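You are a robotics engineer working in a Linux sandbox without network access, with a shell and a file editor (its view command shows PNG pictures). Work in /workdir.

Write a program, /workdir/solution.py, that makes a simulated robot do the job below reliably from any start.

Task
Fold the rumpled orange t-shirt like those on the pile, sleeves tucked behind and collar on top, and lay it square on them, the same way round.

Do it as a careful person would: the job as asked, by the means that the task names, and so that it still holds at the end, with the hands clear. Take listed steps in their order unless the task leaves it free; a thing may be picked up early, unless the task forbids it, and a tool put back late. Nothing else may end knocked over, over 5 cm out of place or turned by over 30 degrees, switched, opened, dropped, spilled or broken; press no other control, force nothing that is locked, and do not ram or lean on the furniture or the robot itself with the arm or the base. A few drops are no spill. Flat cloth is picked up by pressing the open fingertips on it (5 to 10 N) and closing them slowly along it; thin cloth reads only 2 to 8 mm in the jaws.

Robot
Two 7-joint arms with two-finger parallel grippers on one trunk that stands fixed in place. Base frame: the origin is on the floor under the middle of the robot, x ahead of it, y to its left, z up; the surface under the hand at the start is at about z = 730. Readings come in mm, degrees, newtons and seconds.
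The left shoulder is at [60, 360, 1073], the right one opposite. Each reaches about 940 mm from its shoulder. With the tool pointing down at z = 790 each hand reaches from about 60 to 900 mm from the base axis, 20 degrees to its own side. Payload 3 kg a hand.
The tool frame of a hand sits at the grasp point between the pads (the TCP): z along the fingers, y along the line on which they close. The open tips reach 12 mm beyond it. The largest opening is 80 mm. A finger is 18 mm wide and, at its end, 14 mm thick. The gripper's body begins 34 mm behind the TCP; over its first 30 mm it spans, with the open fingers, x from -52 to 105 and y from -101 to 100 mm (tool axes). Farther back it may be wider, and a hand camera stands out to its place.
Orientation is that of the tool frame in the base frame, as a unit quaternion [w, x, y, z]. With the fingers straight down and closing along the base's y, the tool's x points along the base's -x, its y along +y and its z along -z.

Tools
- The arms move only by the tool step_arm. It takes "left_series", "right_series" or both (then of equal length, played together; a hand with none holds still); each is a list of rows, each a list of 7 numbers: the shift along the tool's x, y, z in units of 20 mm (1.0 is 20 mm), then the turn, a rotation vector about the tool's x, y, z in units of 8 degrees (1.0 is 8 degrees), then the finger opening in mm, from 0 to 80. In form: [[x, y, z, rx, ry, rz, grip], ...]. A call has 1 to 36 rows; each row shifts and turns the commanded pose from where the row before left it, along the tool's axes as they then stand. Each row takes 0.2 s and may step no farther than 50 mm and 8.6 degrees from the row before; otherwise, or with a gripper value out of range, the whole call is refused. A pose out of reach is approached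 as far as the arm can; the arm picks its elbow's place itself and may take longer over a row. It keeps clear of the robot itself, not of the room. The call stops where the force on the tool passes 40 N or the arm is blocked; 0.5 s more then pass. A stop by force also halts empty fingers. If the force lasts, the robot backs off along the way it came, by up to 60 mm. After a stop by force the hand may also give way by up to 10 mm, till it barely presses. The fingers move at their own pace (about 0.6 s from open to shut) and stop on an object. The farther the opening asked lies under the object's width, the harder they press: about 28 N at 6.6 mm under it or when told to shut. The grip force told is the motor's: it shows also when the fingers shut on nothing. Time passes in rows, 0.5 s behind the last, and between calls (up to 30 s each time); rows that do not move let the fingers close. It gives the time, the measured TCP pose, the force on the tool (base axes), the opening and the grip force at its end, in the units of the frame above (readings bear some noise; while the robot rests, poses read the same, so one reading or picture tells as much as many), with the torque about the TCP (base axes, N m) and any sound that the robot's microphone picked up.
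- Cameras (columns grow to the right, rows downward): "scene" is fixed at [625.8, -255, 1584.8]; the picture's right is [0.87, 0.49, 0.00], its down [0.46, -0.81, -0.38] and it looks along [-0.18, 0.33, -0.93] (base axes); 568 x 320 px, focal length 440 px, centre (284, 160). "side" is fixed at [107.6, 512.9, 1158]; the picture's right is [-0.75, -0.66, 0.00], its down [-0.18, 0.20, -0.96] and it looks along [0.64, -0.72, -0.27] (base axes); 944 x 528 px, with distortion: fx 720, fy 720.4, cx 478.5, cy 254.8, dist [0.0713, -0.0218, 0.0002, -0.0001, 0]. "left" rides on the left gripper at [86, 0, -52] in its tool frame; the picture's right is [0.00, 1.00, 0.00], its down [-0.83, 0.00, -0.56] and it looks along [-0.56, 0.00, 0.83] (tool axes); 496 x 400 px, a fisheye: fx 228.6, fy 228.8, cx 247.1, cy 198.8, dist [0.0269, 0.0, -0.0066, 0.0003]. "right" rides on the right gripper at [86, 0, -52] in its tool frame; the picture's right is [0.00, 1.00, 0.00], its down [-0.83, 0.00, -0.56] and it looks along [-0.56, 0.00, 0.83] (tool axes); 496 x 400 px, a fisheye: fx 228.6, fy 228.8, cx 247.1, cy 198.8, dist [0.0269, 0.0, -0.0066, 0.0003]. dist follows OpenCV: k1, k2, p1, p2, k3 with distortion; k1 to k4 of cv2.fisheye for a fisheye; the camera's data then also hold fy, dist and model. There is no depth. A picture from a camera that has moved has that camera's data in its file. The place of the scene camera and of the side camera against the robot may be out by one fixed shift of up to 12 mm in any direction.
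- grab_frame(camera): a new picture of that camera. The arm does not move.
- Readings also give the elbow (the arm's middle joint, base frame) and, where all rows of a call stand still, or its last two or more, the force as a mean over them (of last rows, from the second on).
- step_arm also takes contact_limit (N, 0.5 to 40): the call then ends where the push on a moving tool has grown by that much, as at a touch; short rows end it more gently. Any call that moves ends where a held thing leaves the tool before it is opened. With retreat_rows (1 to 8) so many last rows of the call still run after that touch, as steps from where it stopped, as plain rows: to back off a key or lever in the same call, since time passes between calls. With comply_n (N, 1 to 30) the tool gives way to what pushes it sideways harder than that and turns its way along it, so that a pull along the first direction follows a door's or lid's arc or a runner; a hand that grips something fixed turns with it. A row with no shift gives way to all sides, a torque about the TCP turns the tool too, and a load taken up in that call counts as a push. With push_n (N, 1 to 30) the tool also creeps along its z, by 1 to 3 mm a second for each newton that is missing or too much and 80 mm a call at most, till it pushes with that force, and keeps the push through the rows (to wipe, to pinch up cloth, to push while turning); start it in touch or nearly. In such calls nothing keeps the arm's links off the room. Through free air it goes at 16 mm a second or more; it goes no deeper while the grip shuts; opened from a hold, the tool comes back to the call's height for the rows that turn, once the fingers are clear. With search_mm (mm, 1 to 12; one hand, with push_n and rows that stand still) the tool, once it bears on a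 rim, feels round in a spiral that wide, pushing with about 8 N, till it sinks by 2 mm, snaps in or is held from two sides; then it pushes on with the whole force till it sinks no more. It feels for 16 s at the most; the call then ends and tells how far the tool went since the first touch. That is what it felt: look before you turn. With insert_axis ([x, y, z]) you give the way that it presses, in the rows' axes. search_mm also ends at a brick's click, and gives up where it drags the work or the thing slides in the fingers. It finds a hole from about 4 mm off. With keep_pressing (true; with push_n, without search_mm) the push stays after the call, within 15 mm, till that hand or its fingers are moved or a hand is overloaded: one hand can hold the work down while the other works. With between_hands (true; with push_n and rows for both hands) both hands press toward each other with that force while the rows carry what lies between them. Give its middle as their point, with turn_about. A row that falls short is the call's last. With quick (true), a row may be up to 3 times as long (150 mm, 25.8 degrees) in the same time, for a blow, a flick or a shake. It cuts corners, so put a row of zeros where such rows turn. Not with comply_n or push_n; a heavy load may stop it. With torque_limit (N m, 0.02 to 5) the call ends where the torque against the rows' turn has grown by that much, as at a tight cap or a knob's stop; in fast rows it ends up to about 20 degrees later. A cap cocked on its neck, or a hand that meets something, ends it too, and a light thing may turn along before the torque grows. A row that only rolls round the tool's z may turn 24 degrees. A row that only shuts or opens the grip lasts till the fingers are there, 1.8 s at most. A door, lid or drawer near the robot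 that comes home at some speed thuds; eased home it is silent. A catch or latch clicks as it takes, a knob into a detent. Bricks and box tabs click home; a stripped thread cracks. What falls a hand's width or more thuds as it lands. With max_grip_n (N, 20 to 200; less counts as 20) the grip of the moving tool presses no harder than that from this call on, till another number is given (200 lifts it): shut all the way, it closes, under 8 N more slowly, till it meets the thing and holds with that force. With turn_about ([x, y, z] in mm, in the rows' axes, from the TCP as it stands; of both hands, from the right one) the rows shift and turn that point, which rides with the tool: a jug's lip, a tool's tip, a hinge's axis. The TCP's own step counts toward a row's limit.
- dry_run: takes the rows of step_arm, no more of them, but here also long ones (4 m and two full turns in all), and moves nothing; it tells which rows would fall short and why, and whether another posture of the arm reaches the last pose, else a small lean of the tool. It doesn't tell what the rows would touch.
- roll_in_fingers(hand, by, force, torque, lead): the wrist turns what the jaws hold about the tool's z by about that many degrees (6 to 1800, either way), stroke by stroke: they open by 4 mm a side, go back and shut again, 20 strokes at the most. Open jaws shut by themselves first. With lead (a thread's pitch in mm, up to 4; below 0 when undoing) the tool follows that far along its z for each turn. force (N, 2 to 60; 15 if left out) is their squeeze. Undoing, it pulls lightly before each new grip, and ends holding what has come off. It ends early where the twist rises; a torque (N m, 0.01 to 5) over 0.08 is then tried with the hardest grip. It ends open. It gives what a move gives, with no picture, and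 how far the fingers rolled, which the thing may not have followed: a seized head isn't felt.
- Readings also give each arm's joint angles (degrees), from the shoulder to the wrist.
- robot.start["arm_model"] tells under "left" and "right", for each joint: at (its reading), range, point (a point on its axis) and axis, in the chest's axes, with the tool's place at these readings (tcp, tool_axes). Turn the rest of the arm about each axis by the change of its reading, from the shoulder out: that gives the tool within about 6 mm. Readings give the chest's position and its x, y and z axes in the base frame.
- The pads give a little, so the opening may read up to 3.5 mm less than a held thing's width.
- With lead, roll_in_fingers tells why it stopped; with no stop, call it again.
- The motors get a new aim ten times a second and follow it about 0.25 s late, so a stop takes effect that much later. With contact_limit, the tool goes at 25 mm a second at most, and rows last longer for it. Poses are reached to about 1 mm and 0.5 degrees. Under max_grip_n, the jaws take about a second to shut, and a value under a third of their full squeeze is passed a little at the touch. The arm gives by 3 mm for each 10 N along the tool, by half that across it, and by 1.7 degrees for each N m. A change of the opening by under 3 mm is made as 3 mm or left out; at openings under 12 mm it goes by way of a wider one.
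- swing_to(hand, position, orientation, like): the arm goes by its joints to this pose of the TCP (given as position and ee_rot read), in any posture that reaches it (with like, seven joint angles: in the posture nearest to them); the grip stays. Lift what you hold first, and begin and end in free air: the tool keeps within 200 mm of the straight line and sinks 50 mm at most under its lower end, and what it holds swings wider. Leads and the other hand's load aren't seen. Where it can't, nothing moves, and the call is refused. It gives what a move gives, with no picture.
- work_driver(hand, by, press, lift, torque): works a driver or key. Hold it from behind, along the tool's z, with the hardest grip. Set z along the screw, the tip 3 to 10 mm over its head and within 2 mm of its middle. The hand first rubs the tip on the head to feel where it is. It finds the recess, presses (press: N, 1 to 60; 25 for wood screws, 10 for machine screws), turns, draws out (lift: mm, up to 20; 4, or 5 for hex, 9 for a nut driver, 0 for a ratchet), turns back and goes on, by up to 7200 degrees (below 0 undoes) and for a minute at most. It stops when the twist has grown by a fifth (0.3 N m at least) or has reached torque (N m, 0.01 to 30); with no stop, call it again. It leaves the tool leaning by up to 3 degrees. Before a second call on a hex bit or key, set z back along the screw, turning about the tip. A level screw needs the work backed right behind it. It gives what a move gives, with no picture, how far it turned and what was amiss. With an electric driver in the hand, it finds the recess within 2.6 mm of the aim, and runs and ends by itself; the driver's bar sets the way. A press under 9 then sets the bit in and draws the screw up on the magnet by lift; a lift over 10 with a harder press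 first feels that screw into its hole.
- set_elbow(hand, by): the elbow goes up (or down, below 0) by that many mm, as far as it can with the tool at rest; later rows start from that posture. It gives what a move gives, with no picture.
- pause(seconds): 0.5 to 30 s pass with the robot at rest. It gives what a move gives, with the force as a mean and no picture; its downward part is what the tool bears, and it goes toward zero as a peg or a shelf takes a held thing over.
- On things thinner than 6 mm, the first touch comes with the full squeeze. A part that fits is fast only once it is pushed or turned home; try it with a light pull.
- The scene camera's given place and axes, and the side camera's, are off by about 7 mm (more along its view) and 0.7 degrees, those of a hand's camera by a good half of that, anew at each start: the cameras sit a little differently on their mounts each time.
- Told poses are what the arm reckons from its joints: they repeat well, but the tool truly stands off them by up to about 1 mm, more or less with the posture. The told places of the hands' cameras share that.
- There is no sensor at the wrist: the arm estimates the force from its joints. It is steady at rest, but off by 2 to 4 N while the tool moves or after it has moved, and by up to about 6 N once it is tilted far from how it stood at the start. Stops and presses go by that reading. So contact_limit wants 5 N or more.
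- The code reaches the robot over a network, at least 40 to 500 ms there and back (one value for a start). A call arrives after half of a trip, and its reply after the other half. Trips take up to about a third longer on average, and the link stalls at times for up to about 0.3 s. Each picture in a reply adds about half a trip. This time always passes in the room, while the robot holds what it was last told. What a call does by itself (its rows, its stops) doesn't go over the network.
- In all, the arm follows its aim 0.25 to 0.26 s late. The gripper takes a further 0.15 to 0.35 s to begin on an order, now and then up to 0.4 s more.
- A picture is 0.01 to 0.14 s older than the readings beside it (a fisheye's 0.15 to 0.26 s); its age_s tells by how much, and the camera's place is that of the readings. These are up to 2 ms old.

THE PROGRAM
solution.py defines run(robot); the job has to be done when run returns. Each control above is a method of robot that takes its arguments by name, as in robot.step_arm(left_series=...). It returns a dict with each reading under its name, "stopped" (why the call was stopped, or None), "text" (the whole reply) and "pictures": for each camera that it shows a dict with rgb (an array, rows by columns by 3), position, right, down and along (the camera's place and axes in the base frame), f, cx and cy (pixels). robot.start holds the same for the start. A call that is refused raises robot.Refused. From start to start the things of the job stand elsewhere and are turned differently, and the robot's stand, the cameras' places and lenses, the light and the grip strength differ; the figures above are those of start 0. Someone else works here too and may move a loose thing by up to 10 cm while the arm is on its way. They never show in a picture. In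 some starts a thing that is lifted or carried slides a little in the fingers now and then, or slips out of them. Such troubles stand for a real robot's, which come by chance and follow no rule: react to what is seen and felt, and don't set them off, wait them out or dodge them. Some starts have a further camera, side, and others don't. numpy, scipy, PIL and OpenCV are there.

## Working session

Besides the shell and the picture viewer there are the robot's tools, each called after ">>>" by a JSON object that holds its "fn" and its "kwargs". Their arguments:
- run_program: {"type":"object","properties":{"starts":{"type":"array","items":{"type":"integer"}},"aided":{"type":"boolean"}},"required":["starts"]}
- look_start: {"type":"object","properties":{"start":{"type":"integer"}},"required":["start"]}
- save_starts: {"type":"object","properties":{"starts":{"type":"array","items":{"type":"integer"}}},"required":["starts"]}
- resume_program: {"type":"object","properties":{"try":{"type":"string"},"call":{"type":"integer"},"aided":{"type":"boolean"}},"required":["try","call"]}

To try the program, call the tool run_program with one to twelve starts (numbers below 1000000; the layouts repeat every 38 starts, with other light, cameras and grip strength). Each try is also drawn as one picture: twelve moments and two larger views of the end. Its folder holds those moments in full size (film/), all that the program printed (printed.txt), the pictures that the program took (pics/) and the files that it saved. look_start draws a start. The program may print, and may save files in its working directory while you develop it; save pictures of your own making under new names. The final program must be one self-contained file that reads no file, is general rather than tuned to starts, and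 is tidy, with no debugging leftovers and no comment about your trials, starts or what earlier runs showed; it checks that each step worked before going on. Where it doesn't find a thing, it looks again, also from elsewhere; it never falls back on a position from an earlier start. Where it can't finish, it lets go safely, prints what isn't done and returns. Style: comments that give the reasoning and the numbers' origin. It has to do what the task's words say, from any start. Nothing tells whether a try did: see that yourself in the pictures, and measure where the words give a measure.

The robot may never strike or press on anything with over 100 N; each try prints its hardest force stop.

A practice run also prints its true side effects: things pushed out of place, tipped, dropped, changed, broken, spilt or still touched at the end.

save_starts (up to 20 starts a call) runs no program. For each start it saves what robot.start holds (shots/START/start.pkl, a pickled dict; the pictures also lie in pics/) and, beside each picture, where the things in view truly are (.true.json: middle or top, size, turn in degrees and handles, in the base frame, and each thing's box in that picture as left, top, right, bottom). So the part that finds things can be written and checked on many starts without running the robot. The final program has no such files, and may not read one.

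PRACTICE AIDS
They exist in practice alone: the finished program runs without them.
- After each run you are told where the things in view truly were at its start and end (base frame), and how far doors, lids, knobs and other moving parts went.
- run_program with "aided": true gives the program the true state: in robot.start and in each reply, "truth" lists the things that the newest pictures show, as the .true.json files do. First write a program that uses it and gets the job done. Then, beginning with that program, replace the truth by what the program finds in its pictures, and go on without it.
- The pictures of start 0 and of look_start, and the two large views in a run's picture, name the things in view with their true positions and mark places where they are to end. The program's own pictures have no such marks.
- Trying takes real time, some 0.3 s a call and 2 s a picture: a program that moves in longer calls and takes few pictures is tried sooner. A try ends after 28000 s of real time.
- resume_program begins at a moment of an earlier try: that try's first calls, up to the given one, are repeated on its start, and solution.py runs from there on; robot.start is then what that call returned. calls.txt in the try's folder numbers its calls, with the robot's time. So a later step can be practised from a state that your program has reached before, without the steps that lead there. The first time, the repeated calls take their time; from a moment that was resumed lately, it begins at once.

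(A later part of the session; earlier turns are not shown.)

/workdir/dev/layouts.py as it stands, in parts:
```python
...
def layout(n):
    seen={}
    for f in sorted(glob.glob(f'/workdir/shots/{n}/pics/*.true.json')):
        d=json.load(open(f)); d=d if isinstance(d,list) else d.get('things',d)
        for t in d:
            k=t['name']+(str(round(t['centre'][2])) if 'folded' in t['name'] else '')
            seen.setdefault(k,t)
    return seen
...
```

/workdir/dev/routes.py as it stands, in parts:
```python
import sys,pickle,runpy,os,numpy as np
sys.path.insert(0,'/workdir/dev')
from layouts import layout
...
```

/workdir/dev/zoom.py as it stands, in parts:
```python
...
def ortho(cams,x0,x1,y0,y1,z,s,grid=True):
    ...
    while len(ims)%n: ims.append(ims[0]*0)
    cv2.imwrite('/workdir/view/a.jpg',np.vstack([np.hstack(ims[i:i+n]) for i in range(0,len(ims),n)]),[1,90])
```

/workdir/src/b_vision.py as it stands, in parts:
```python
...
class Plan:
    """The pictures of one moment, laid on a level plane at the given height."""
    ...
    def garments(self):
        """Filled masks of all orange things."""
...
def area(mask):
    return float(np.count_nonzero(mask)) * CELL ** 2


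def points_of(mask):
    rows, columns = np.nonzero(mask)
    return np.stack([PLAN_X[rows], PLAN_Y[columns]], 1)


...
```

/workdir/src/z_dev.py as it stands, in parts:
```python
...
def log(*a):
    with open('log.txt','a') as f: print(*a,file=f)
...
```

View /workdir/view/b.jpg

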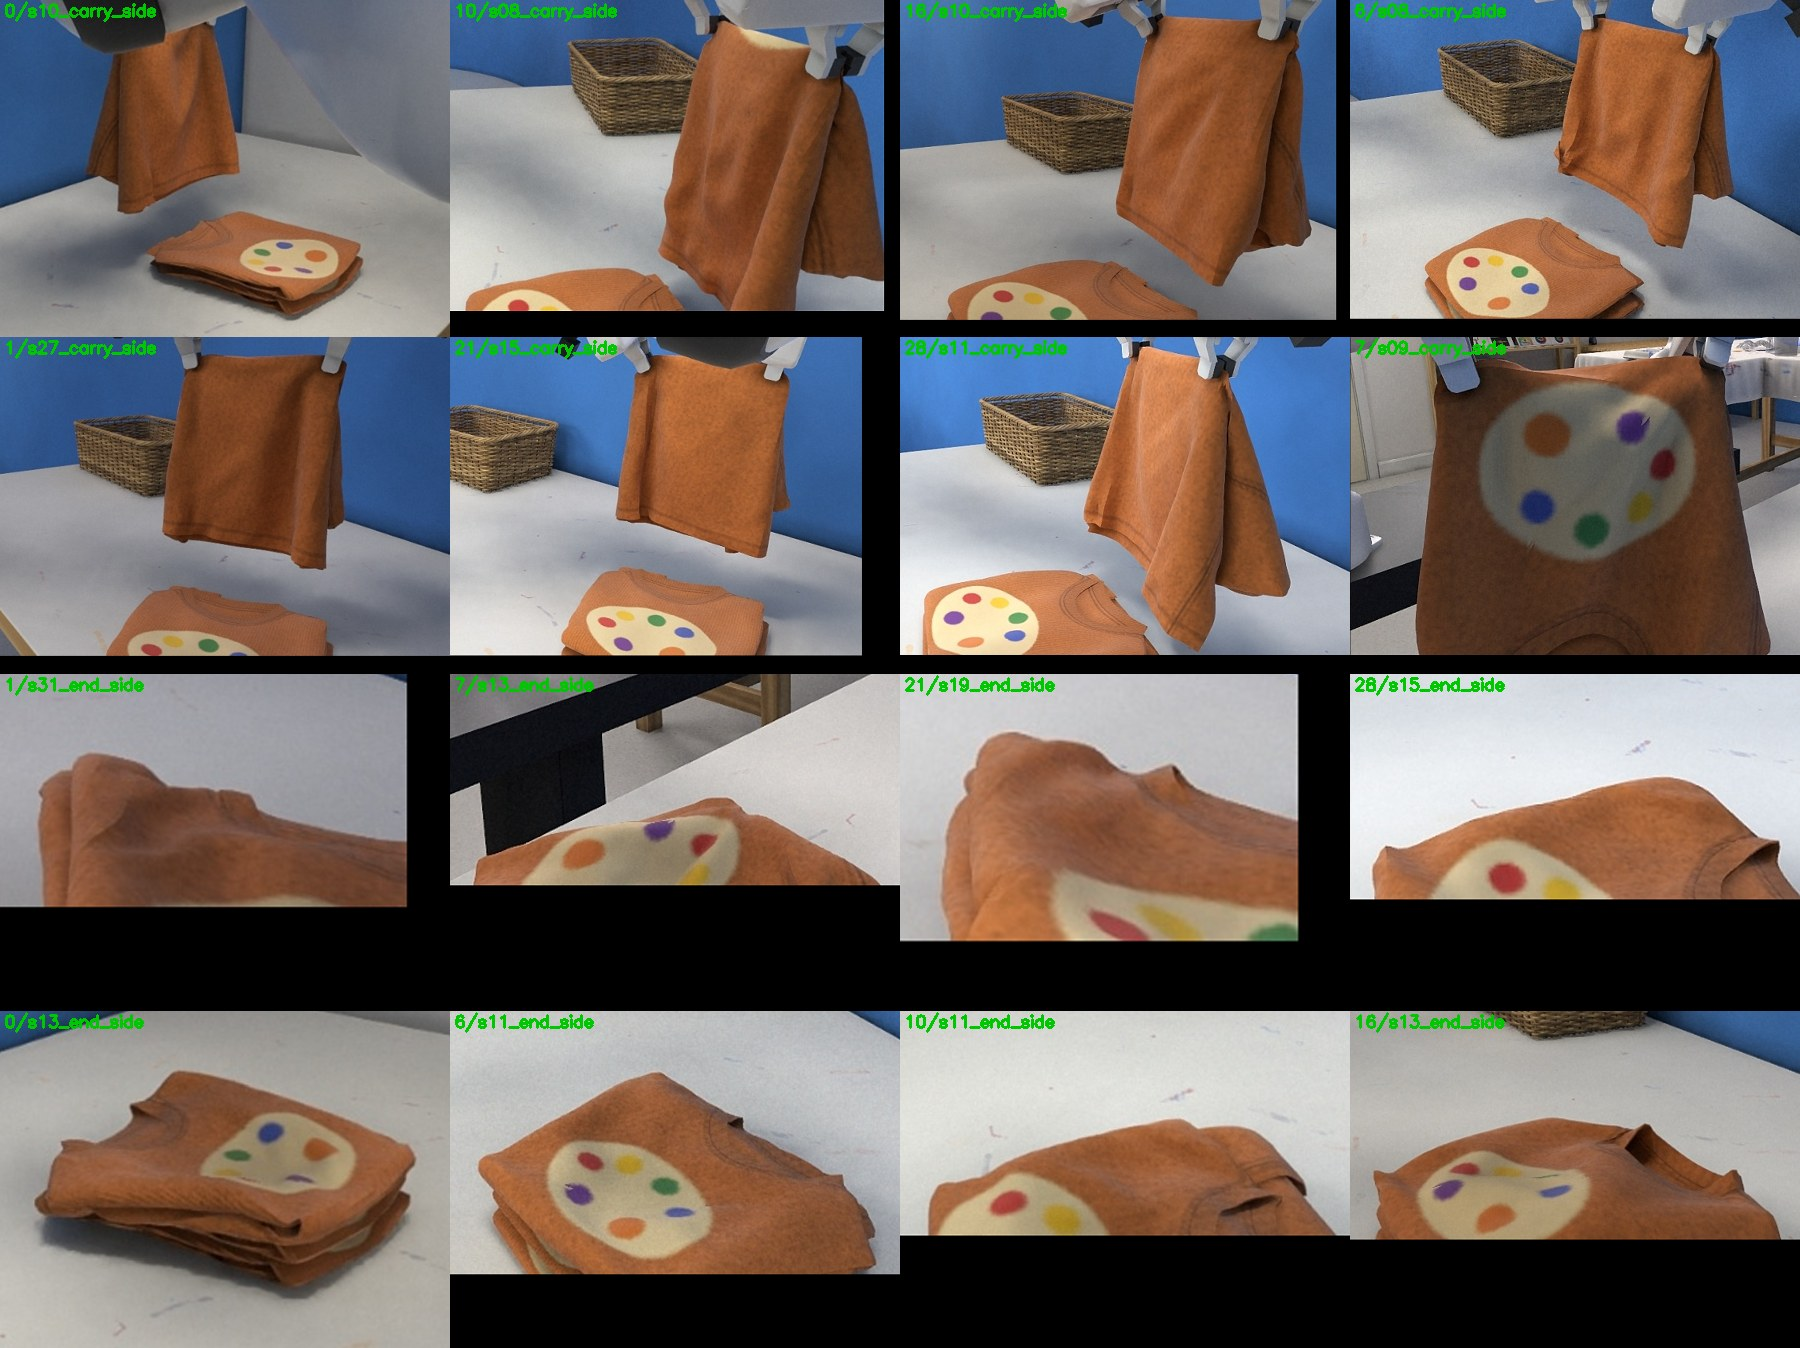

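```bash
cd /workdir && for d in runs/018_start{1,7,21,28} runs/017_start{0,6,10,16}; do echo == $d; grep -A9 'PERFORM carry' $d/log.txt | grep -v ' pic ' | cut -c1-175 | tail -6;  grep '^strip' $d/log.txt | tail -1; done
```

```text
== runs/018_start1
#328 [3351s t=869.7] step 2  | l [660,230,795] F[-1,0,0] w44.1 q[-18,47,33,99,-25,57,-152] | r [496,224,795] F[-1,1,0] w43.7 q[36,53,23,86,-45,42,80] 
#329 [3357s t=872.0] step 6  | l [660,230,751] F[-1,-1,2] w44.1 q[-16,52,31,97,-27,53,-151] | r [496,224,750] F[0,0,0] w43.7 q[37,58,22,83,-48,40,82] 
#330 [3395s t=878.5] step 4 {'push_n': 7.0} | l [659,230,746] F[-3,0,9] w4.2 q[-15,52,30,97,-27,53,-151] | r [498,224,748] F[0,0,6] w7.8 q[37,59,22,82,-47,40,82] 
pinched {'left': 4.2, 'right': 7.8}
#331 [3438s t=886.6] step 34  | l [684,-49,1052] F[-2,1,-1] w3.8 q[6,34,34,83,-16,55,-14] | r [779,-183,1052] F[0,-1,-2] w6.7 q[-13,53,48,53,-23,89,-102] 
#334 [3477s t=892.7] step 19  | l [471,-200,798] F[0,1,-1] w3.8 q[43,45,13,99,-49,31,39] | r [565,-333,797] F[1,2,1] w7.1 q[-58,40,50,136,-29,18,-111] 
strip [578. 227.] -87.9 length 483 widths [185, 181, 181, 171, 177, 181, 179] widest 98 print [[-0.0, 0.0]] True
== runs/018_start7
#96 [985s t=206.4] step 2  | l [606,177,796] F[-1,0,1] w43.6 q[-15,42,34,109,-24,51,-146] | r [441,173,795] F[0,-2,0] w44.0 q[28,45,30,104,-55,39,92] 
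#97 [992s t=208.2] step 6  | l [607,179,750] F[-1,0,2] w43.6 q[-13,47,31,107,-26,48,-145] | r [443,174,750] F[0,-1,1] w44.0 q[30,50,26,102,-59,35,95] 
#98 [1046s t=214.4] step 4 {'push_n': 7.0} | l [606,177,746] F[-1,0,7] w4.0 q[-13,48,32,107,-27,47,-145] | r [444,173,747] F[0,-1,7] w7.6 q[30,50,26,101,-59,35,94] 
pinched {'left': 4.0, 'right': 7.6}
#99 [1115s t=222.2] step 36  | l [696,-276,1051] F[0,0,0] w3.6 q[28,63,35,44,-17,41,-81] | r [614,-416,1054] F[0,-1,-2] w7.2 q[-14,0,5,123,16,53,-77] 
#100 [1122s t=223.2] step 2  | l [696,-275,1056] F[0,-1,1] w3.6 q[28,63,35,44,-17,42,-81] | r [611,-416,1056] F[2,-1,-2] w7.2 q[-14,0,5,123,17,53,-78] 
strip [524. 175.] -88.3 length 490 widths [173, 177, 181, 181, 181, 183, 179] widest 93 print [[1.0, 3.0]] True
== runs/018_start21
#164 [1841s t=412.1] step 2  | l [650,219,796] F[0,0,2] w44.0 q[-17,46,33,101,-25,56,-153] | r [486,220,795] F[0,0,1] w43.9 q[40,50,18,89,-40,40,82] 
#165 [1845s t=414.1] step 6  | l [650,219,750] F[0,-3,1] w44.0 q[-15,51,31,99,-27,53,-152] | r [486,220,750] F[0,1,1] w43.9 q[42,56,15,86,-41,37,83] 
#166 [1869s t=418.0] step 4 {'push_n': 7.0} | l [650,219,746] F[-1,0,6] w4.4 q[-15,51,31,99,-27,52,-152] | r [489,221,747] F[-1,1,7] w4.2 q[42,56,16,85,-41,37,82] 
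pinched {'left': 4.4, 'right': 4.2}
#167 [1933s t=426.5] step 36  | l [816,-80,1052] F[-1,-2,1] w4.1 q[14,61,34,42,-22,55,-39] | r [866,-234,1056] F[1,0,-1] w3.8 q[-10,54,34,49,-14,70,-98] 
#168 [1942s t=427.7] step 2  | l [816,-79,1056] F[-2,0,3] w4.1 q[14,60,34,43,-22,54,-38] | r [868,-234,1056] F[1,0,-1] w3.8 q[-9,56,34,44,-14,73,-99] 
strip [568. 219.] -90.3 length 479 widths [175, 177, 183, 189, 185, 181, 183] widest 94 print [[-7.0, 6.0]] True
== runs/018_start28
#139 [1329s t=276.3] step 2  | l [485,316,795] F[-1,0,0] w43.7 q[-71,58,71,135,-65,64,-132] | r [321,319,795] F[0,2,1] w44.1 q[57,53,18,83,-39,46,95] 
#140 [1335s t=278.1] step 6  | l [485,316,750] F[-2,0,1] w43.7 q[-67,62,64,133,-71,61,-131] | r [320,318,750] F[0,2,1] w44.1 q[58,58,16,81,-39,44,96] 
#141 [1386s t=284.4] step 4 {'push_n': 7.0} | l [483,315,746] F[0,0,8] w6.9 q[-66,62,63,134,-72,60,-130] | r [323,320,747] F[-1,2,7] w2.3 q[59,59,16,80,-39,44,96] 
pinched {'left': 6.9, 'right': 2.3}
#142 [1445s t=292.4] step 35  | l [569,-21,1054] F[0,0,0] w4.4 q[-22,25,63,106,-12,55,-53] | r [546,-185,1054] F[-1,1,0] w2.3 q[22,-7,-6,131,15,51,-76] 
#145 [1486s t=297.1] step 19  | l [309,8,797] F[1,-1,2] w4.4 q[16,21,29,154,-26,-2,-29] | r [288,-156,797] F[2,0,3] w2.3 q[43,6,6,167,57,9,-90] 
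strip [404. 317.] -90.9 length 485 widths [179, 185, 187, 187, 183, 181, 173] widest 96 print [[-2.0, 1.0]] True
== runs/017_start0
#94 [946s t=232.0] step 3  | l [563,113,761] F[1,-2,-1] w43.9 q[-12,46,37,111,-30,48,-138] | r [398,117,761] F[0,0,1] w43.9 q[48,36,5,119,-43,21,94] 
#95 [951s t=233.2] step 2  | l [563,113,751] F[2,-2,0] w43.9 q[-11,47,36,111,-31,47,-138] | r [399,116,750] F[0,1,1] w43.9 q[49,38,4,119,-44,20,95] 
#96 [991s t=239.8] step 4 {'push_n': 7.0} | l [562,112,748] F[1,-1,7] w7.6 q[-11,48,36,111,-31,46,-138] | r [400,118,747] F[1,2,8] w5.0 q[49,39,4,118,-44,20,94] 
pinched {'left': 7.6, 'right': 5.0}
#97 [1057s t=247.9] step 36  | l [734,-187,1053] F[-1,-2,0] w4.6 q[24,59,30,44,-15,55,-49] | r [738,-353,1055] F[1,0,0] w4.3 q[8,25,-14,87,21,71,-103] 
#98 [1062s t=248.9] step 1  | l [734,-189,1056] F[0,-1,-1] w4.6 q[24,58,30,46,-16,54,-48] | r [739,-352,1057] F[1,0,-1] w4.3 q[8,25,-14,87,21,71,-104] 
strip [481. 115.] -91.4 length 493 near [-95.0, -95.0, -96.0, -96.0, -98.0, -97.0, -93.0] far [92.0, 96.0, 98.0, 95.0, 93.0, 94.0, 96.0] widths [187.0, 191.0, 194.0, 191.0, 191.0, 191.0, 189.0] print [([79.0, 2.0], -0.9)]
== runs/017_start6
#71 [796s t=164.7] step 3  | l [431,65,760] F[0,2,0] w43.9 q[26,28,10,132,7,31,-150] | r [267,62,761] F[1,0,2] w43.8 q[74,26,-13,141,-46,9,106] 
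#72 [803s t=165.9] step 2  | l [431,65,751] F[1,1,1] w43.9 q[27,30,10,132,6,30,-149] | r [268,60,751] F[1,0,2] w43.8 q[77,28,-15,140,-42,8,105] 
#73 [846s t=172.4] step 4 {'push_n': 7.0} | l [431,64,748] F[1,0,7] w8.2 q[26,30,10,132,7,30,-150] | r [268,62,749] F[0,-2,7] w8.7 q[78,29,-16,140,-43,8,105] 
pinched {'left': 8.2, 'right': 8.7}
#74 [900s t=180.4] step 36  | l [610,-238,1052] F[-1,0,0] w6.9 q[45,48,2,52,6,68,-33] | r [642,-401,1054] F[-1,1,0] w7.0 q[102,-47,-93,107,-34,74,-83] 
#75 [906s t=181.6] step 1  | l [609,-238,1056] F[-1,0,0] w6.9 q[45,48,2,51,6,69,-33] | r [645,-398,1056] F[-1,-1,0] w7.0 q[103,-47,-93,106,-34,75,-83] 
strip [350.  63.] -88.6 length 487 near [-98.0, -89.0, -95.0, -97.0, -96.0, -96.0, -97.0] far [102.0, 88.0, 94.0, 94.0, 95.0, 97.0, 98.0] widths [200.0, 177.0, 189.0, 191.0, 191.0, 193.0, 195.0] print [([72.0, -7.0], -5.1)]
== runs/017_start10
#82 [773s t=185.6] step 4  | l [436,171,830] F[1,3,1] w43.7 q[16,12,9,143,7,38,-161] | r [272,169,829] F[1,0,1] w43.7 q[60,26,9,124,-36,30,99] 
#83 [776s t=187.0] step 3  | l [437,171,762] F[0,0,2] w43.7 q[16,24,8,141,6,28,-160] | r [273,170,761] F[0,2,1] w43.7 q[63,35,5,121,-41,24,104] 
#84 [782s t=188.2] step 2  | l [436,171,749] F[0,1,2] w43.7 q[16,26,8,141,5,26,-160] | r [272,170,751] F[0,1,1] w43.7 q[63,37,4,120,-42,23,105] 
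#85 [824s t=194.6] step 4 {'push_n': 7.0} | l [435,171,745] F[2,2,7] w5.9 q[16,26,8,141,5,26,-160] | r [275,170,747] F[0,0,6] w6.3 q[63,37,4,120,-42,22,105] 
pinched {'left': 5.9, 'right': 6.3}
#86 [877s t=202.4] step 35  | l [613,-87,1054] F[-1,-1,1] w3.4 q[28,25,11,90,7,56,-50] | r [627,-251,1056] F[0,2,1] w5.9 q[46,8,-41,114,21,62,-100] 
strip [355. 170.] -89.5 length 438 near [-75.0, -79.0, -84.0, -84.0, -85.0, -83.0, -83.0] far [74.0, 80.0, 83.0, 81.0, 88.0, 82.0, 84.0] widths [149.0, 159.0, 167.0, 165.0, 173.0, 165.0, 167.0] print [([51.0, -7.0], -0.3)]
== runs/017_start16
#95 [968s t=227.0] step 4  | l [598,59,829] F[0,-1,1] w43.7 q[-4,44,36,100,-21,58,-140] | r [435,58,829] F[-1,1,0] w43.7 q[42,24,5,129,-36,21,79] 
#96 [970s t=228.5] step 3  | l [599,58,762] F[1,2,2] w43.7 q[-1,51,32,98,-24,52,-138] | r [434,58,762] F[-2,0,-1] w43.7 q[47,34,-1,125,-42,15,86] 
#97 [976s t=229.8] step 2  | l [599,60,750] F[3,-2,1] w43.7 q[-1,52,32,98,-25,51,-139] | r [434,59,750] F[-2,0,0] w43.7 q[47,36,-1,124,-42,14,86] 
#98 [1012s t=236.2] step 4 {'push_n': 7.0} | l [597,59,746] F[0,-1,7] w4.1 q[0,52,31,98,-25,51,-138] | r [437,58,746] F[-2,-1,8] w3.5 q[47,36,-2,124,-42,13,86] 
pinched {'left': 4.1, 'right': 3.5}
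#99 [1071s t=244.2] step 36  | l [711,-232,1054] F[1,-1,0] w3.9 q[30,58,24,45,-11,50,-45] | r [720,-399,1053] F[0,0,-2] w3.2 q[12,24,-23,90,24,73,-112] 
strip [522.  59.] -89.7 length 489 near [-69.0, -85.0, -94.0, -100.0, -97.0, -93.0, -88.0] far [82.0, 84.0, 89.0, 89.0, 90.0, 96.0, 99.0] widths [151.0, 169.0, 183.0, 189.0, 187.0, 189.0, 187.0] print [([65.0, -1.0], -4.2)]
```

```bash
cd /workdir && cat > dev/hang.py <<'E'
"truth in the pile's frame at the pictures that follow the carry's pinch"
import sys,glob,re,numpy as np
def way(a): return np.array([np.cos(np.radians(a)),np.sin(np.radians(a))])
for d in sys.argv[1:]:
    L=open(d+'/log.txt').read().split('PERFORM carry')[-1].split('\n'); print('==',d); P=None; n=0
    pre=[l for l in open(d+'/log.txt').read().split('PERFORM carry')[-2].split('\n') if ' P[' in l]
    P=re.findall(r'P(\[[-\d,]+\])(-?\d+)',pre[-1])[0]; o=np.array(eval(P[0])); a=float(P[1])
    f=lambda p:np.column_stack([(np.atleast_2d(p)[:,:2]-o)@way(a),(np.atleast_2d(p)[:,:2]-o)@way(a+90),np.atleast_2d(p)[:,2]-771]).round().astype(int)
    S=lambda v:str(v.tolist()).replace(' ','')
    for l in L:
        if l.startswith(('return','TROUBLE','faults')): break
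        if ' step ' in l and '| l' in l and '| r' in l: hands=f(np.array([eval(x) for x in re.findall(r'\| [lr] (\[[-\d,]+\])',l)],float))
        if ' pic ' in l and 'own_corners' in l:
            g=lambda k:np.array(eval(re.search(r'\b'+k+r'=(\S+)',l).group(1)),float)
            print(l.split()[0],'hands',S(hands),'own',S(f(g('own_corners'))),'neck',S(f(g('neck'))[0]))
E
python3 dev/hang.py runs/018_start{1,7,21,28} runs/017_start{0,6,10,16}; grep ' pic ' runs/018_start7/log.txt | tail -1
```

```text
== runs/018_start1
#332 hands [[157,84,281],[160,-80,281]] own [[143,80,38],[139,-82,38],[144,9,104],[177,-30,106]] neck [188,-20,52]
#333 hands [[157,84,281],[160,-80,281]] own [[143,80,38],[140,-81,38],[144,9,103],[177,-30,106]] neck [189,-20,52]
#341 hands [[-72,178,219],[-202,-187,219]] own [[120,80,4],[118,-94,11],[51,13,5],[63,-35,12]] neck [114,-25,7]
== runs/018_start7
#101 hands [[159,81,285],[159,-83,285]] own [[176,99,44],[136,-94,31],[152,18,127],[164,19,60]] neck [185,-49,55]
#102 hands [[159,81,285],[159,-83,285]] own [[176,99,43],[137,-95,31],[152,18,127],[165,20,60]] neck [185,-49,55]
#109 hands [[-197,183,220],[-73,-186,220]] own [[117,94,-8],[120,-111,-5],[47,12,5],[110,16,5]] neck [114,-53,10]
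== runs/018_start21
#169 hands [[151,83,285],[150,-80,285]] own [[151,82,43],[147,-71,40],[138,-4,102],[157,-23,104]] neck [173,-12,58]
#170 hands [[151,83,285],[150,-80,285]] own [[152,83,43],[148,-71,40],[139,-5,101],[158,-23,104]] neck [176,-12,59]
#178 hands [[-104,198,219],[-182,-192,220]] own [[115,101,-6],[110,-74,12],[65,-8,8],[61,-14,18]] neck [109,-11,7]
== runs/018_start28
#143 hands [[158,78,283],[152,-88,283]] own [[140,86,38],[93,-123,32],[147,-105,69],[151,-24,97]] neck [177,6,40]
#144 hands [[158,78,283],[152,-88,283]] own [[139,86,38],[91,-123,33],[145,-105,69],[150,-24,97]] neck [175,5,40]
#152 hands [[-150,199,219],[-126,-203,219]] own [[113,96,-1],[91,-109,-26],[88,-106,-1],[63,-23,6]] neck [121,-2,4]
== runs/017_start0
#99 hands [[148,80,285],[147,-83,286]] own [[153,86,33],[131,-65,50],[147,-20,90],[146,-4,90]] neck [172,0,45]
#100 hands [[148,80,285],[147,-83,286]] own [[153,86,33],[133,-65,50],[148,-19,90],[147,-3,90]] neck [173,1,45]
#102 hands [[-106,82,27],[-109,-83,26]] own [[116,114,-20],[88,-67,13],[67,-24,15],[79,11,8]] neck [117,1,3]
#103 hands [[-106,82,27],[-109,-83,26]] own [[116,114,-20],[88,-67,13],[67,-23,15],[79,12,8]] neck [117,1,3]
#109 hands [[-136,200,219],[-144,-203,219]] own [[116,113,-21],[90,-66,11],[69,-23,12],[79,12,7]] neck [118,3,1]
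== runs/017_start6
#76 hands [[180,81,285],[179,-83,285]] own [[173,68,61],[149,-109,29],[171,-13,108],[180,-8,91]] neck [205,-22,55]
#77 hands [[180,81,285],[179,-83,285]] own [[173,68,61],[151,-110,29],[171,-13,108],[181,-8,91]] neck [206,-22,55]
#79 hands [[-102,84,28],[-103,-81,28]] own [[95,66,6],[123,-113,-16],[55,-16,6],[72,-8,10]] neck [111,-26,8]
#87 hands [[-106,201,218],[-161,-198,219]] own [[96,66,5],[123,-113,-18],[55,-16,6],[73,-9,9]] neck [111,-26,8]
== runs/017_start10
#87 hands [[153,79,283],[150,-85,285]] own [[147,57,9],[134,-97,4],[146,25,124],[165,-36,114]] neck [184,-23,85]
#88 hands [[153,79,283],[150,-85,285]] own [[150,58,9],[136,-96,3],[148,26,124],[167,-36,114]] neck [187,-23,85]
#90 hands [[-102,79,26],[-103,-84,25]] own [[141,76,-18],[141,-100,-18],[42,26,6],[58,-30,16]] neck [82,-23,8]
#98 hands [[-121,200,219],[-146,-204,219]] own [[141,76,-18],[140,-100,-18],[43,26,6],[59,-29,15]] neck [82,-22,7]
== runs/017_start16
#100 hands [[155,80,283],[152,-87,282]] own [[121,4,58],[133,-54,60],[159,-16,102],[168,1,96]] neck [203,-14,27]
#101 hands [[155,80,283],[152,-87,282]] own [[121,4,58],[132,-54,60],[159,-16,102],[168,1,96]] neck [202,-14,27]
#103 hands [[-102,76,26],[-101,-87,26]] own [[85,0,10],[81,-68,5],[64,-22,19],[74,-1,26]] neck [138,-11,19]
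#104 hands [[-102,76,26],[-101,-87,26]] own [[85,0,10],[81,-68,5],[64,-22,19],[75,0,26]] neck [138,-11,19]
#110 hands [[-125,198,218],[-143,-207,220]] own [[85,0,9],[81,-68,4],[66,-23,17],[77,0,24]] neck [141,-10,15]
#133 pic right corners=[[765,-235,789],[559,-184,778],[484,-360,779],[697,-453,766]] top_z=812 own_corners=[[766,-260,763],[697,-453,766],[671,-312,776],[733,-331,775]] lies_open=0.3 neck=[712,-397,780] P[623,-307]-20 P[625,-317]-22
```

```bash
cd /workdir && cat > dev/ends.py <<'E'
"ends.py dirs...: the first top view of the stack and the last strip before it, turned to their own axes"
import sys,glob,os,re,cv2,numpy as np,pickle
sys.path.insert(0,'/workdir/dev')
from zoom import *
cols=int(sys.argv[1]); ims=[]
for d in sys.argv[2:]:
    fs=sorted(glob.glob(d+'/d*_end.pkl'))
    if not fs: continue
    f=fs[-1]; cams=pickle.load(open(f,'rb')); plan=Plan(cams,795.); m=max(plan.garments(),key=lambda m:area(m&plan.cream)); c=points_of(m).mean(0)
    t=open(d+'/log.txt').read(); a=re.findall(r'^pile \[.*\] (\S+)',t,re.M) or re.findall(r'pile \[[^\]]*\] (\S+)',t); a=float(a[-1])
    h=220; sc=1.2; im=ortho(cams,c[0]-h,c[0]+h,c[1]-h,c[1]+h,795,sc,False); n=im.shape[0]
    im=cv2.warpAffine(im,cv2.getRotationMatrix2D((n/2,n/2),-a,1),(n,n)); k=int(45*sc); im=im[k:-k,k:-k].copy(); n=im.shape[0]
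    cv2.rectangle(im,(int(n/2-107*sc),int(n/2-122*sc)),(int(n/2+107*sc),int(n/2+122*sc)),(0,160,0),1)
    cv2.putText(im,d.split('/')[-1],(4,14),0,0.5,(0,130,0),2); ims.append(im)
while len(ims)%cols: ims.append(ims[0]*0)
cv2.imwrite('/workdir/view/a.jpg',np.vstack([np.hstack(ims[i:i+cols]) for i in range(0,len(ims),cols)]),[1,88])
E
python3 dev/ends.py 4 runs/018_start{1,7,21,28} runs/017_start{0,6,10,16}
```

```text
(no output)
```

View /workdir/view/a.jpg

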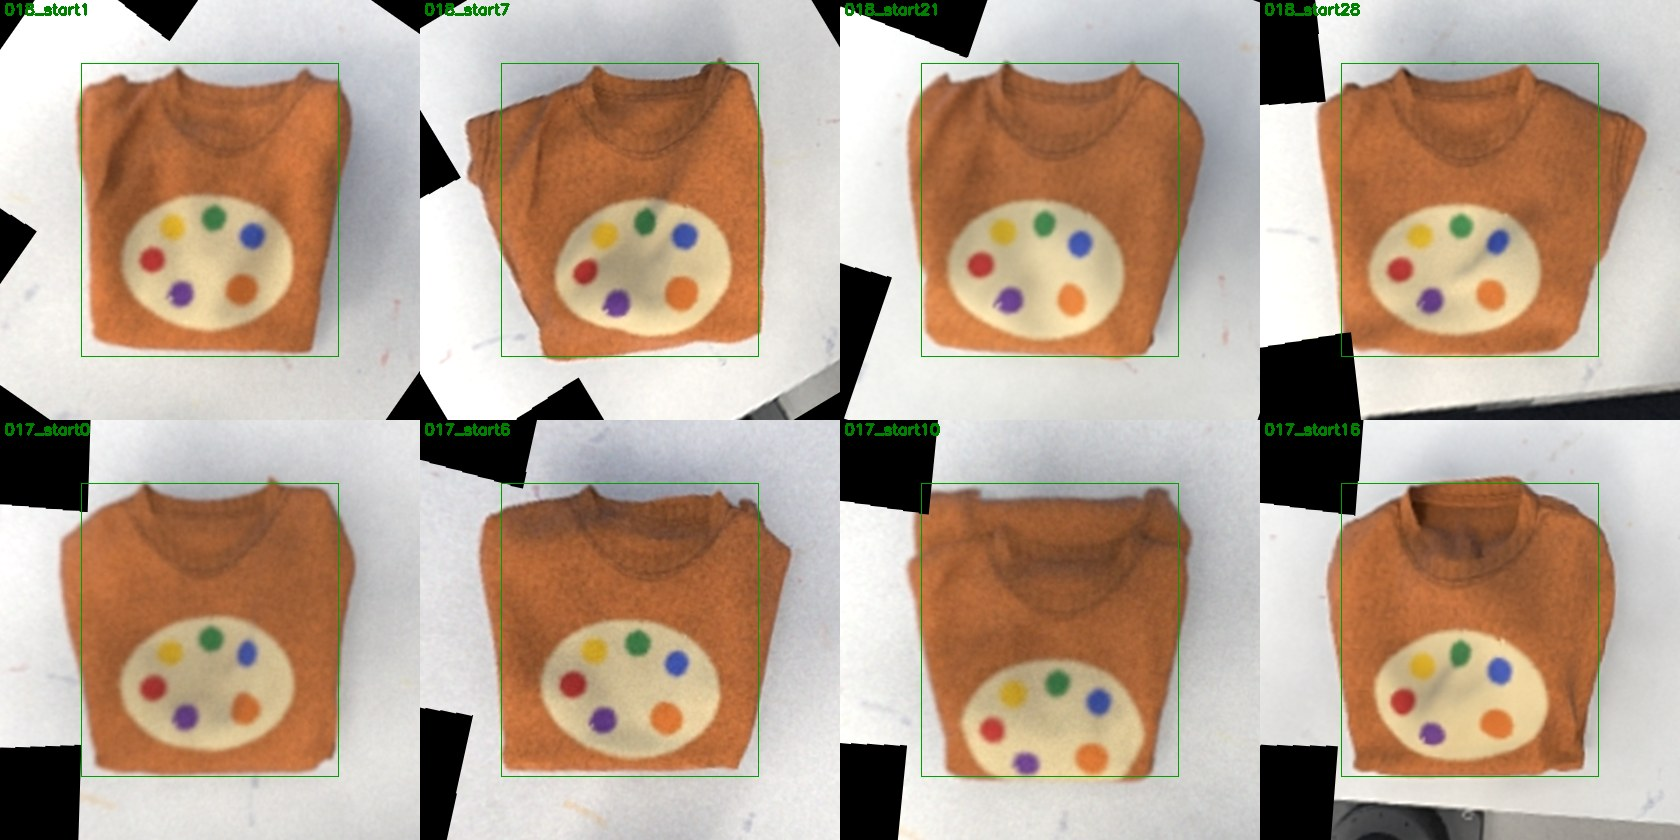

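```bash
cd /workdir && python3 dev/sheet.py 018 7,28,21,1 'd0[5-7]_lie|d0[7-9]_strip' 4 310 0.7; for d in runs/018_start{7,28,21,1} runs/017_start0; do grep -B1 '^strip' $d/log.txt | grep -o 'own_corners=\S*' | tail -1;  grep '^strip' $d/log.txt | tail -1 | cut -c1-100; done; ls runs | sed 's/_.*//' | uniq -c | tr '\n' ' '; ls dev
```

```text
own_corners=[[566,408,732],[487,422,732],[579,68,731],[466,20,736]]
strip [524. 175.] -88.3 length 490 widths [173, 177, 181, 181, 181, 183, 179] widest 93 print [[1.0,
own_corners=[[433,555,740],[377,553,732],[442,211,731],[336,172,741]]
strip [404. 317.] -90.9 length 485 widths [179, 185, 187, 187, 183, 181, 173] widest 96 print [[-2.0
own_corners=[[606,457,732],[529,458,732],[626,110,731],[507,68,736]]
strip [568. 219.] -90.3 length 479 widths [175, 177, 183, 189, 185, 181, 183] widest 94 print [[-7.0
own_corners=[[622,463,732],[545,462,732],[627,111,731],[525,76,737]]
strip [578. 227.] -87.9 length 483 widths [185, 181, 181, 171, 177, 181, 179] widest 98 print [[-0.0
own_corners=[[519,355,732],[445,350,732],[531,-3,731],[420,-29,737]]
strip [481. 115.] -91.4 length 493 near [-95.0, -95.0, -96.0, -96.0, -98.0, -97.0, -93.0] far [92.0,
      1 002       1 004       3 005       1 006      12 007      12 008       1 009      12 010       8 011      12 012       2 013      12 014      12 015      12 016      12 017      12 018 a_motion_014.py
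a_motion_015.py
a_motion_017.py
build.sh
c_job_010.py
c_job_014.py
c_job_015.py
c_job_016.py
c_job_017.py
cam.py
crop.py
ends.py
fails.sh
fake.py
fake2.py
fake3.py
fake_script.py
hang.py
layouts.pkl
layouts.py
lib0.py
mont.py
routes.py
score.py
sheet.py
show.py
sol_008.py
stages.py
summ.py
t1.py
t10.py
t2.py
t3.py
t4.py
t5.py
t6.py
t7.py
t8.py
t9.py
v1.py
v2.py
v3.py
v4.py
x_push.py
x_rehearse.py
zoom.py
```

View /workdir/view/a.jpg

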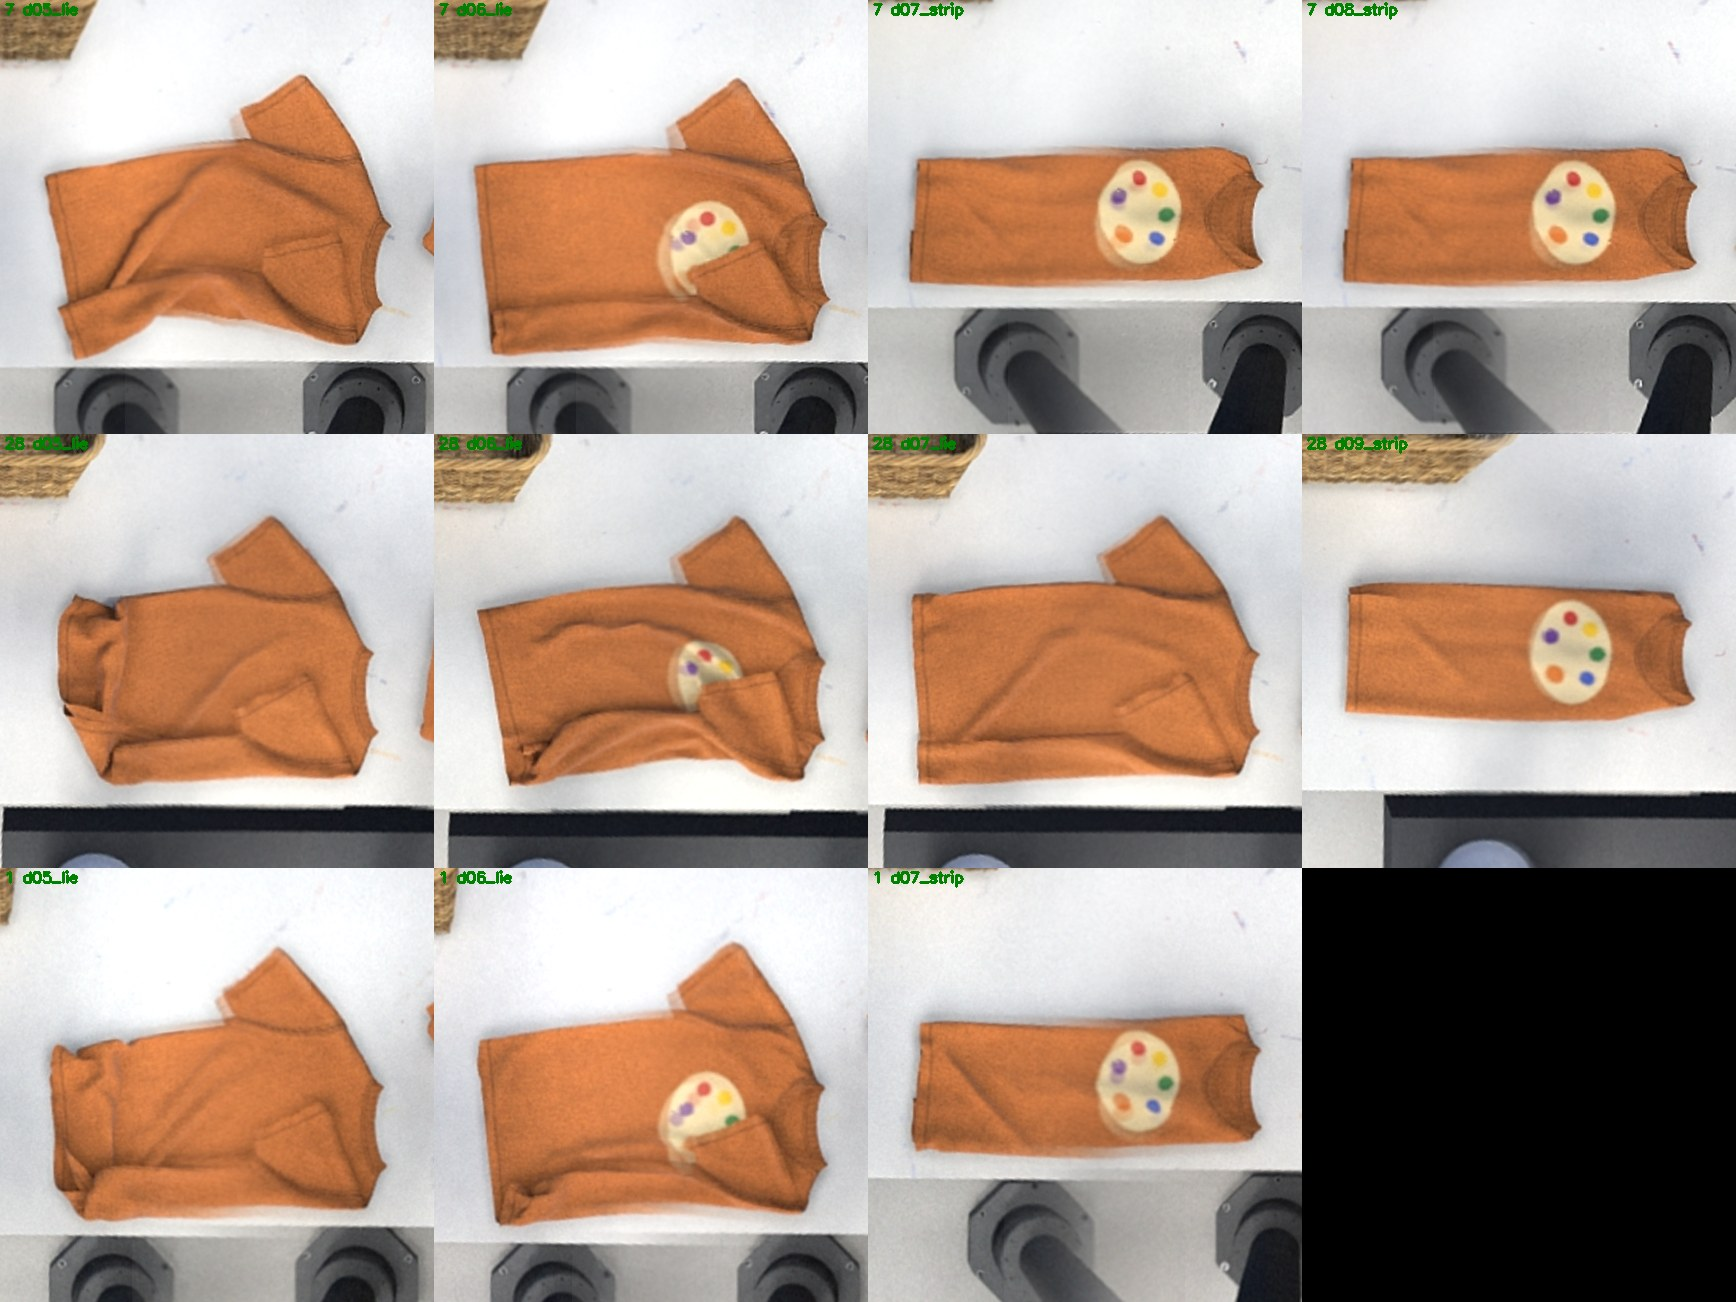

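```bash
cd /workdir && cp src/c_job.py dev/c_job_018.py && cp src/b3_finding.py dev/b3_finding_018.py && cp solution.py dev/sol_018.py && python3 - <<'E'
import sys,pickle,numpy as np
sys.path.insert(0,'dev')
from layouts import layout
L=pickle.load(open('dev/layouts.pkl','rb'))
way=lambda a:np.array([np.cos(np.radians(a)),np.sin(np.radians(a))])
print({k:{a:b for a,b in t.items() if a!='box'} for k,t in layout(0).items() if 'asket' in k or 'folded' in k})
for n,(near,c,a) in L.items():
    s=layout(n); b=[t for k,t in s.items() if 'asket' in k]
    left=max((np.array(c)+i*122*way(a)+j*107*way(a+90))[1] for i in(1,-1) for j in(1,-1)); yc=max(left+276,10)
    if not b: print(n,'none'); continue
    b=b[0]; cs=np.array([np.array(b['centre'][:2])+i*b['size'][0]/2*way(b['yaw'])+j*b['size'][1]/2*way(b['yaw']+90) for i in(1,-1) for j in(1,-1)])
    print(n,'near',int(near),'yc',int(yc),'bx',int(cs[:,0].min()-near),'by-yc',int(cs[:,1].min()-yc),end=' | ' if n%2==0 else '\n')
E
```

```text
{'folded orange t-shirt761': {'name': 'folded orange t-shirt', 'centre': [686.0, -355.0, 761.0], 'size': [215.0, 244.0, 21.0], 'yaw': -89.0, 'tilt': 0, 'foot_top_z': [751.0, 771.0]}, 'folded orange t-shirt740': {'name': 'folded orange t-shirt', 'centre': [684.0, -363.0, 740.0], 'size': [215.0, 244.0, 21.0], 'yaw': -92.0, 'tilt': 0, 'foot_top_z': [728.0, 752.0]}}
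0 none
1 none
2 none
3 near 280 yc 10 bx 440 by-yc 170
4 none
5 none
6 none
7 none
8 near 296 yc 148 bx 424 by-yc 181 | 9 none
10 near 190 yc 78 bx 430 by-yc 301 | 11 none
13 none
14 near 240 yc 10 bx 430 by-yc 220 | 15 none
16 none
17 near 190 yc 10 bx 430 by-yc 270
18 none
19 none
20 none
21 none
22 none
23 none
24 none
25 none
26 none
27 near 294 yc 25 bx 426 by-yc 254
28 none
29 near 238 yc 10 bx 432 by-yc 220
30 none
31 none
32 none
33 none
34 none
35 none
36 none
37 none
```

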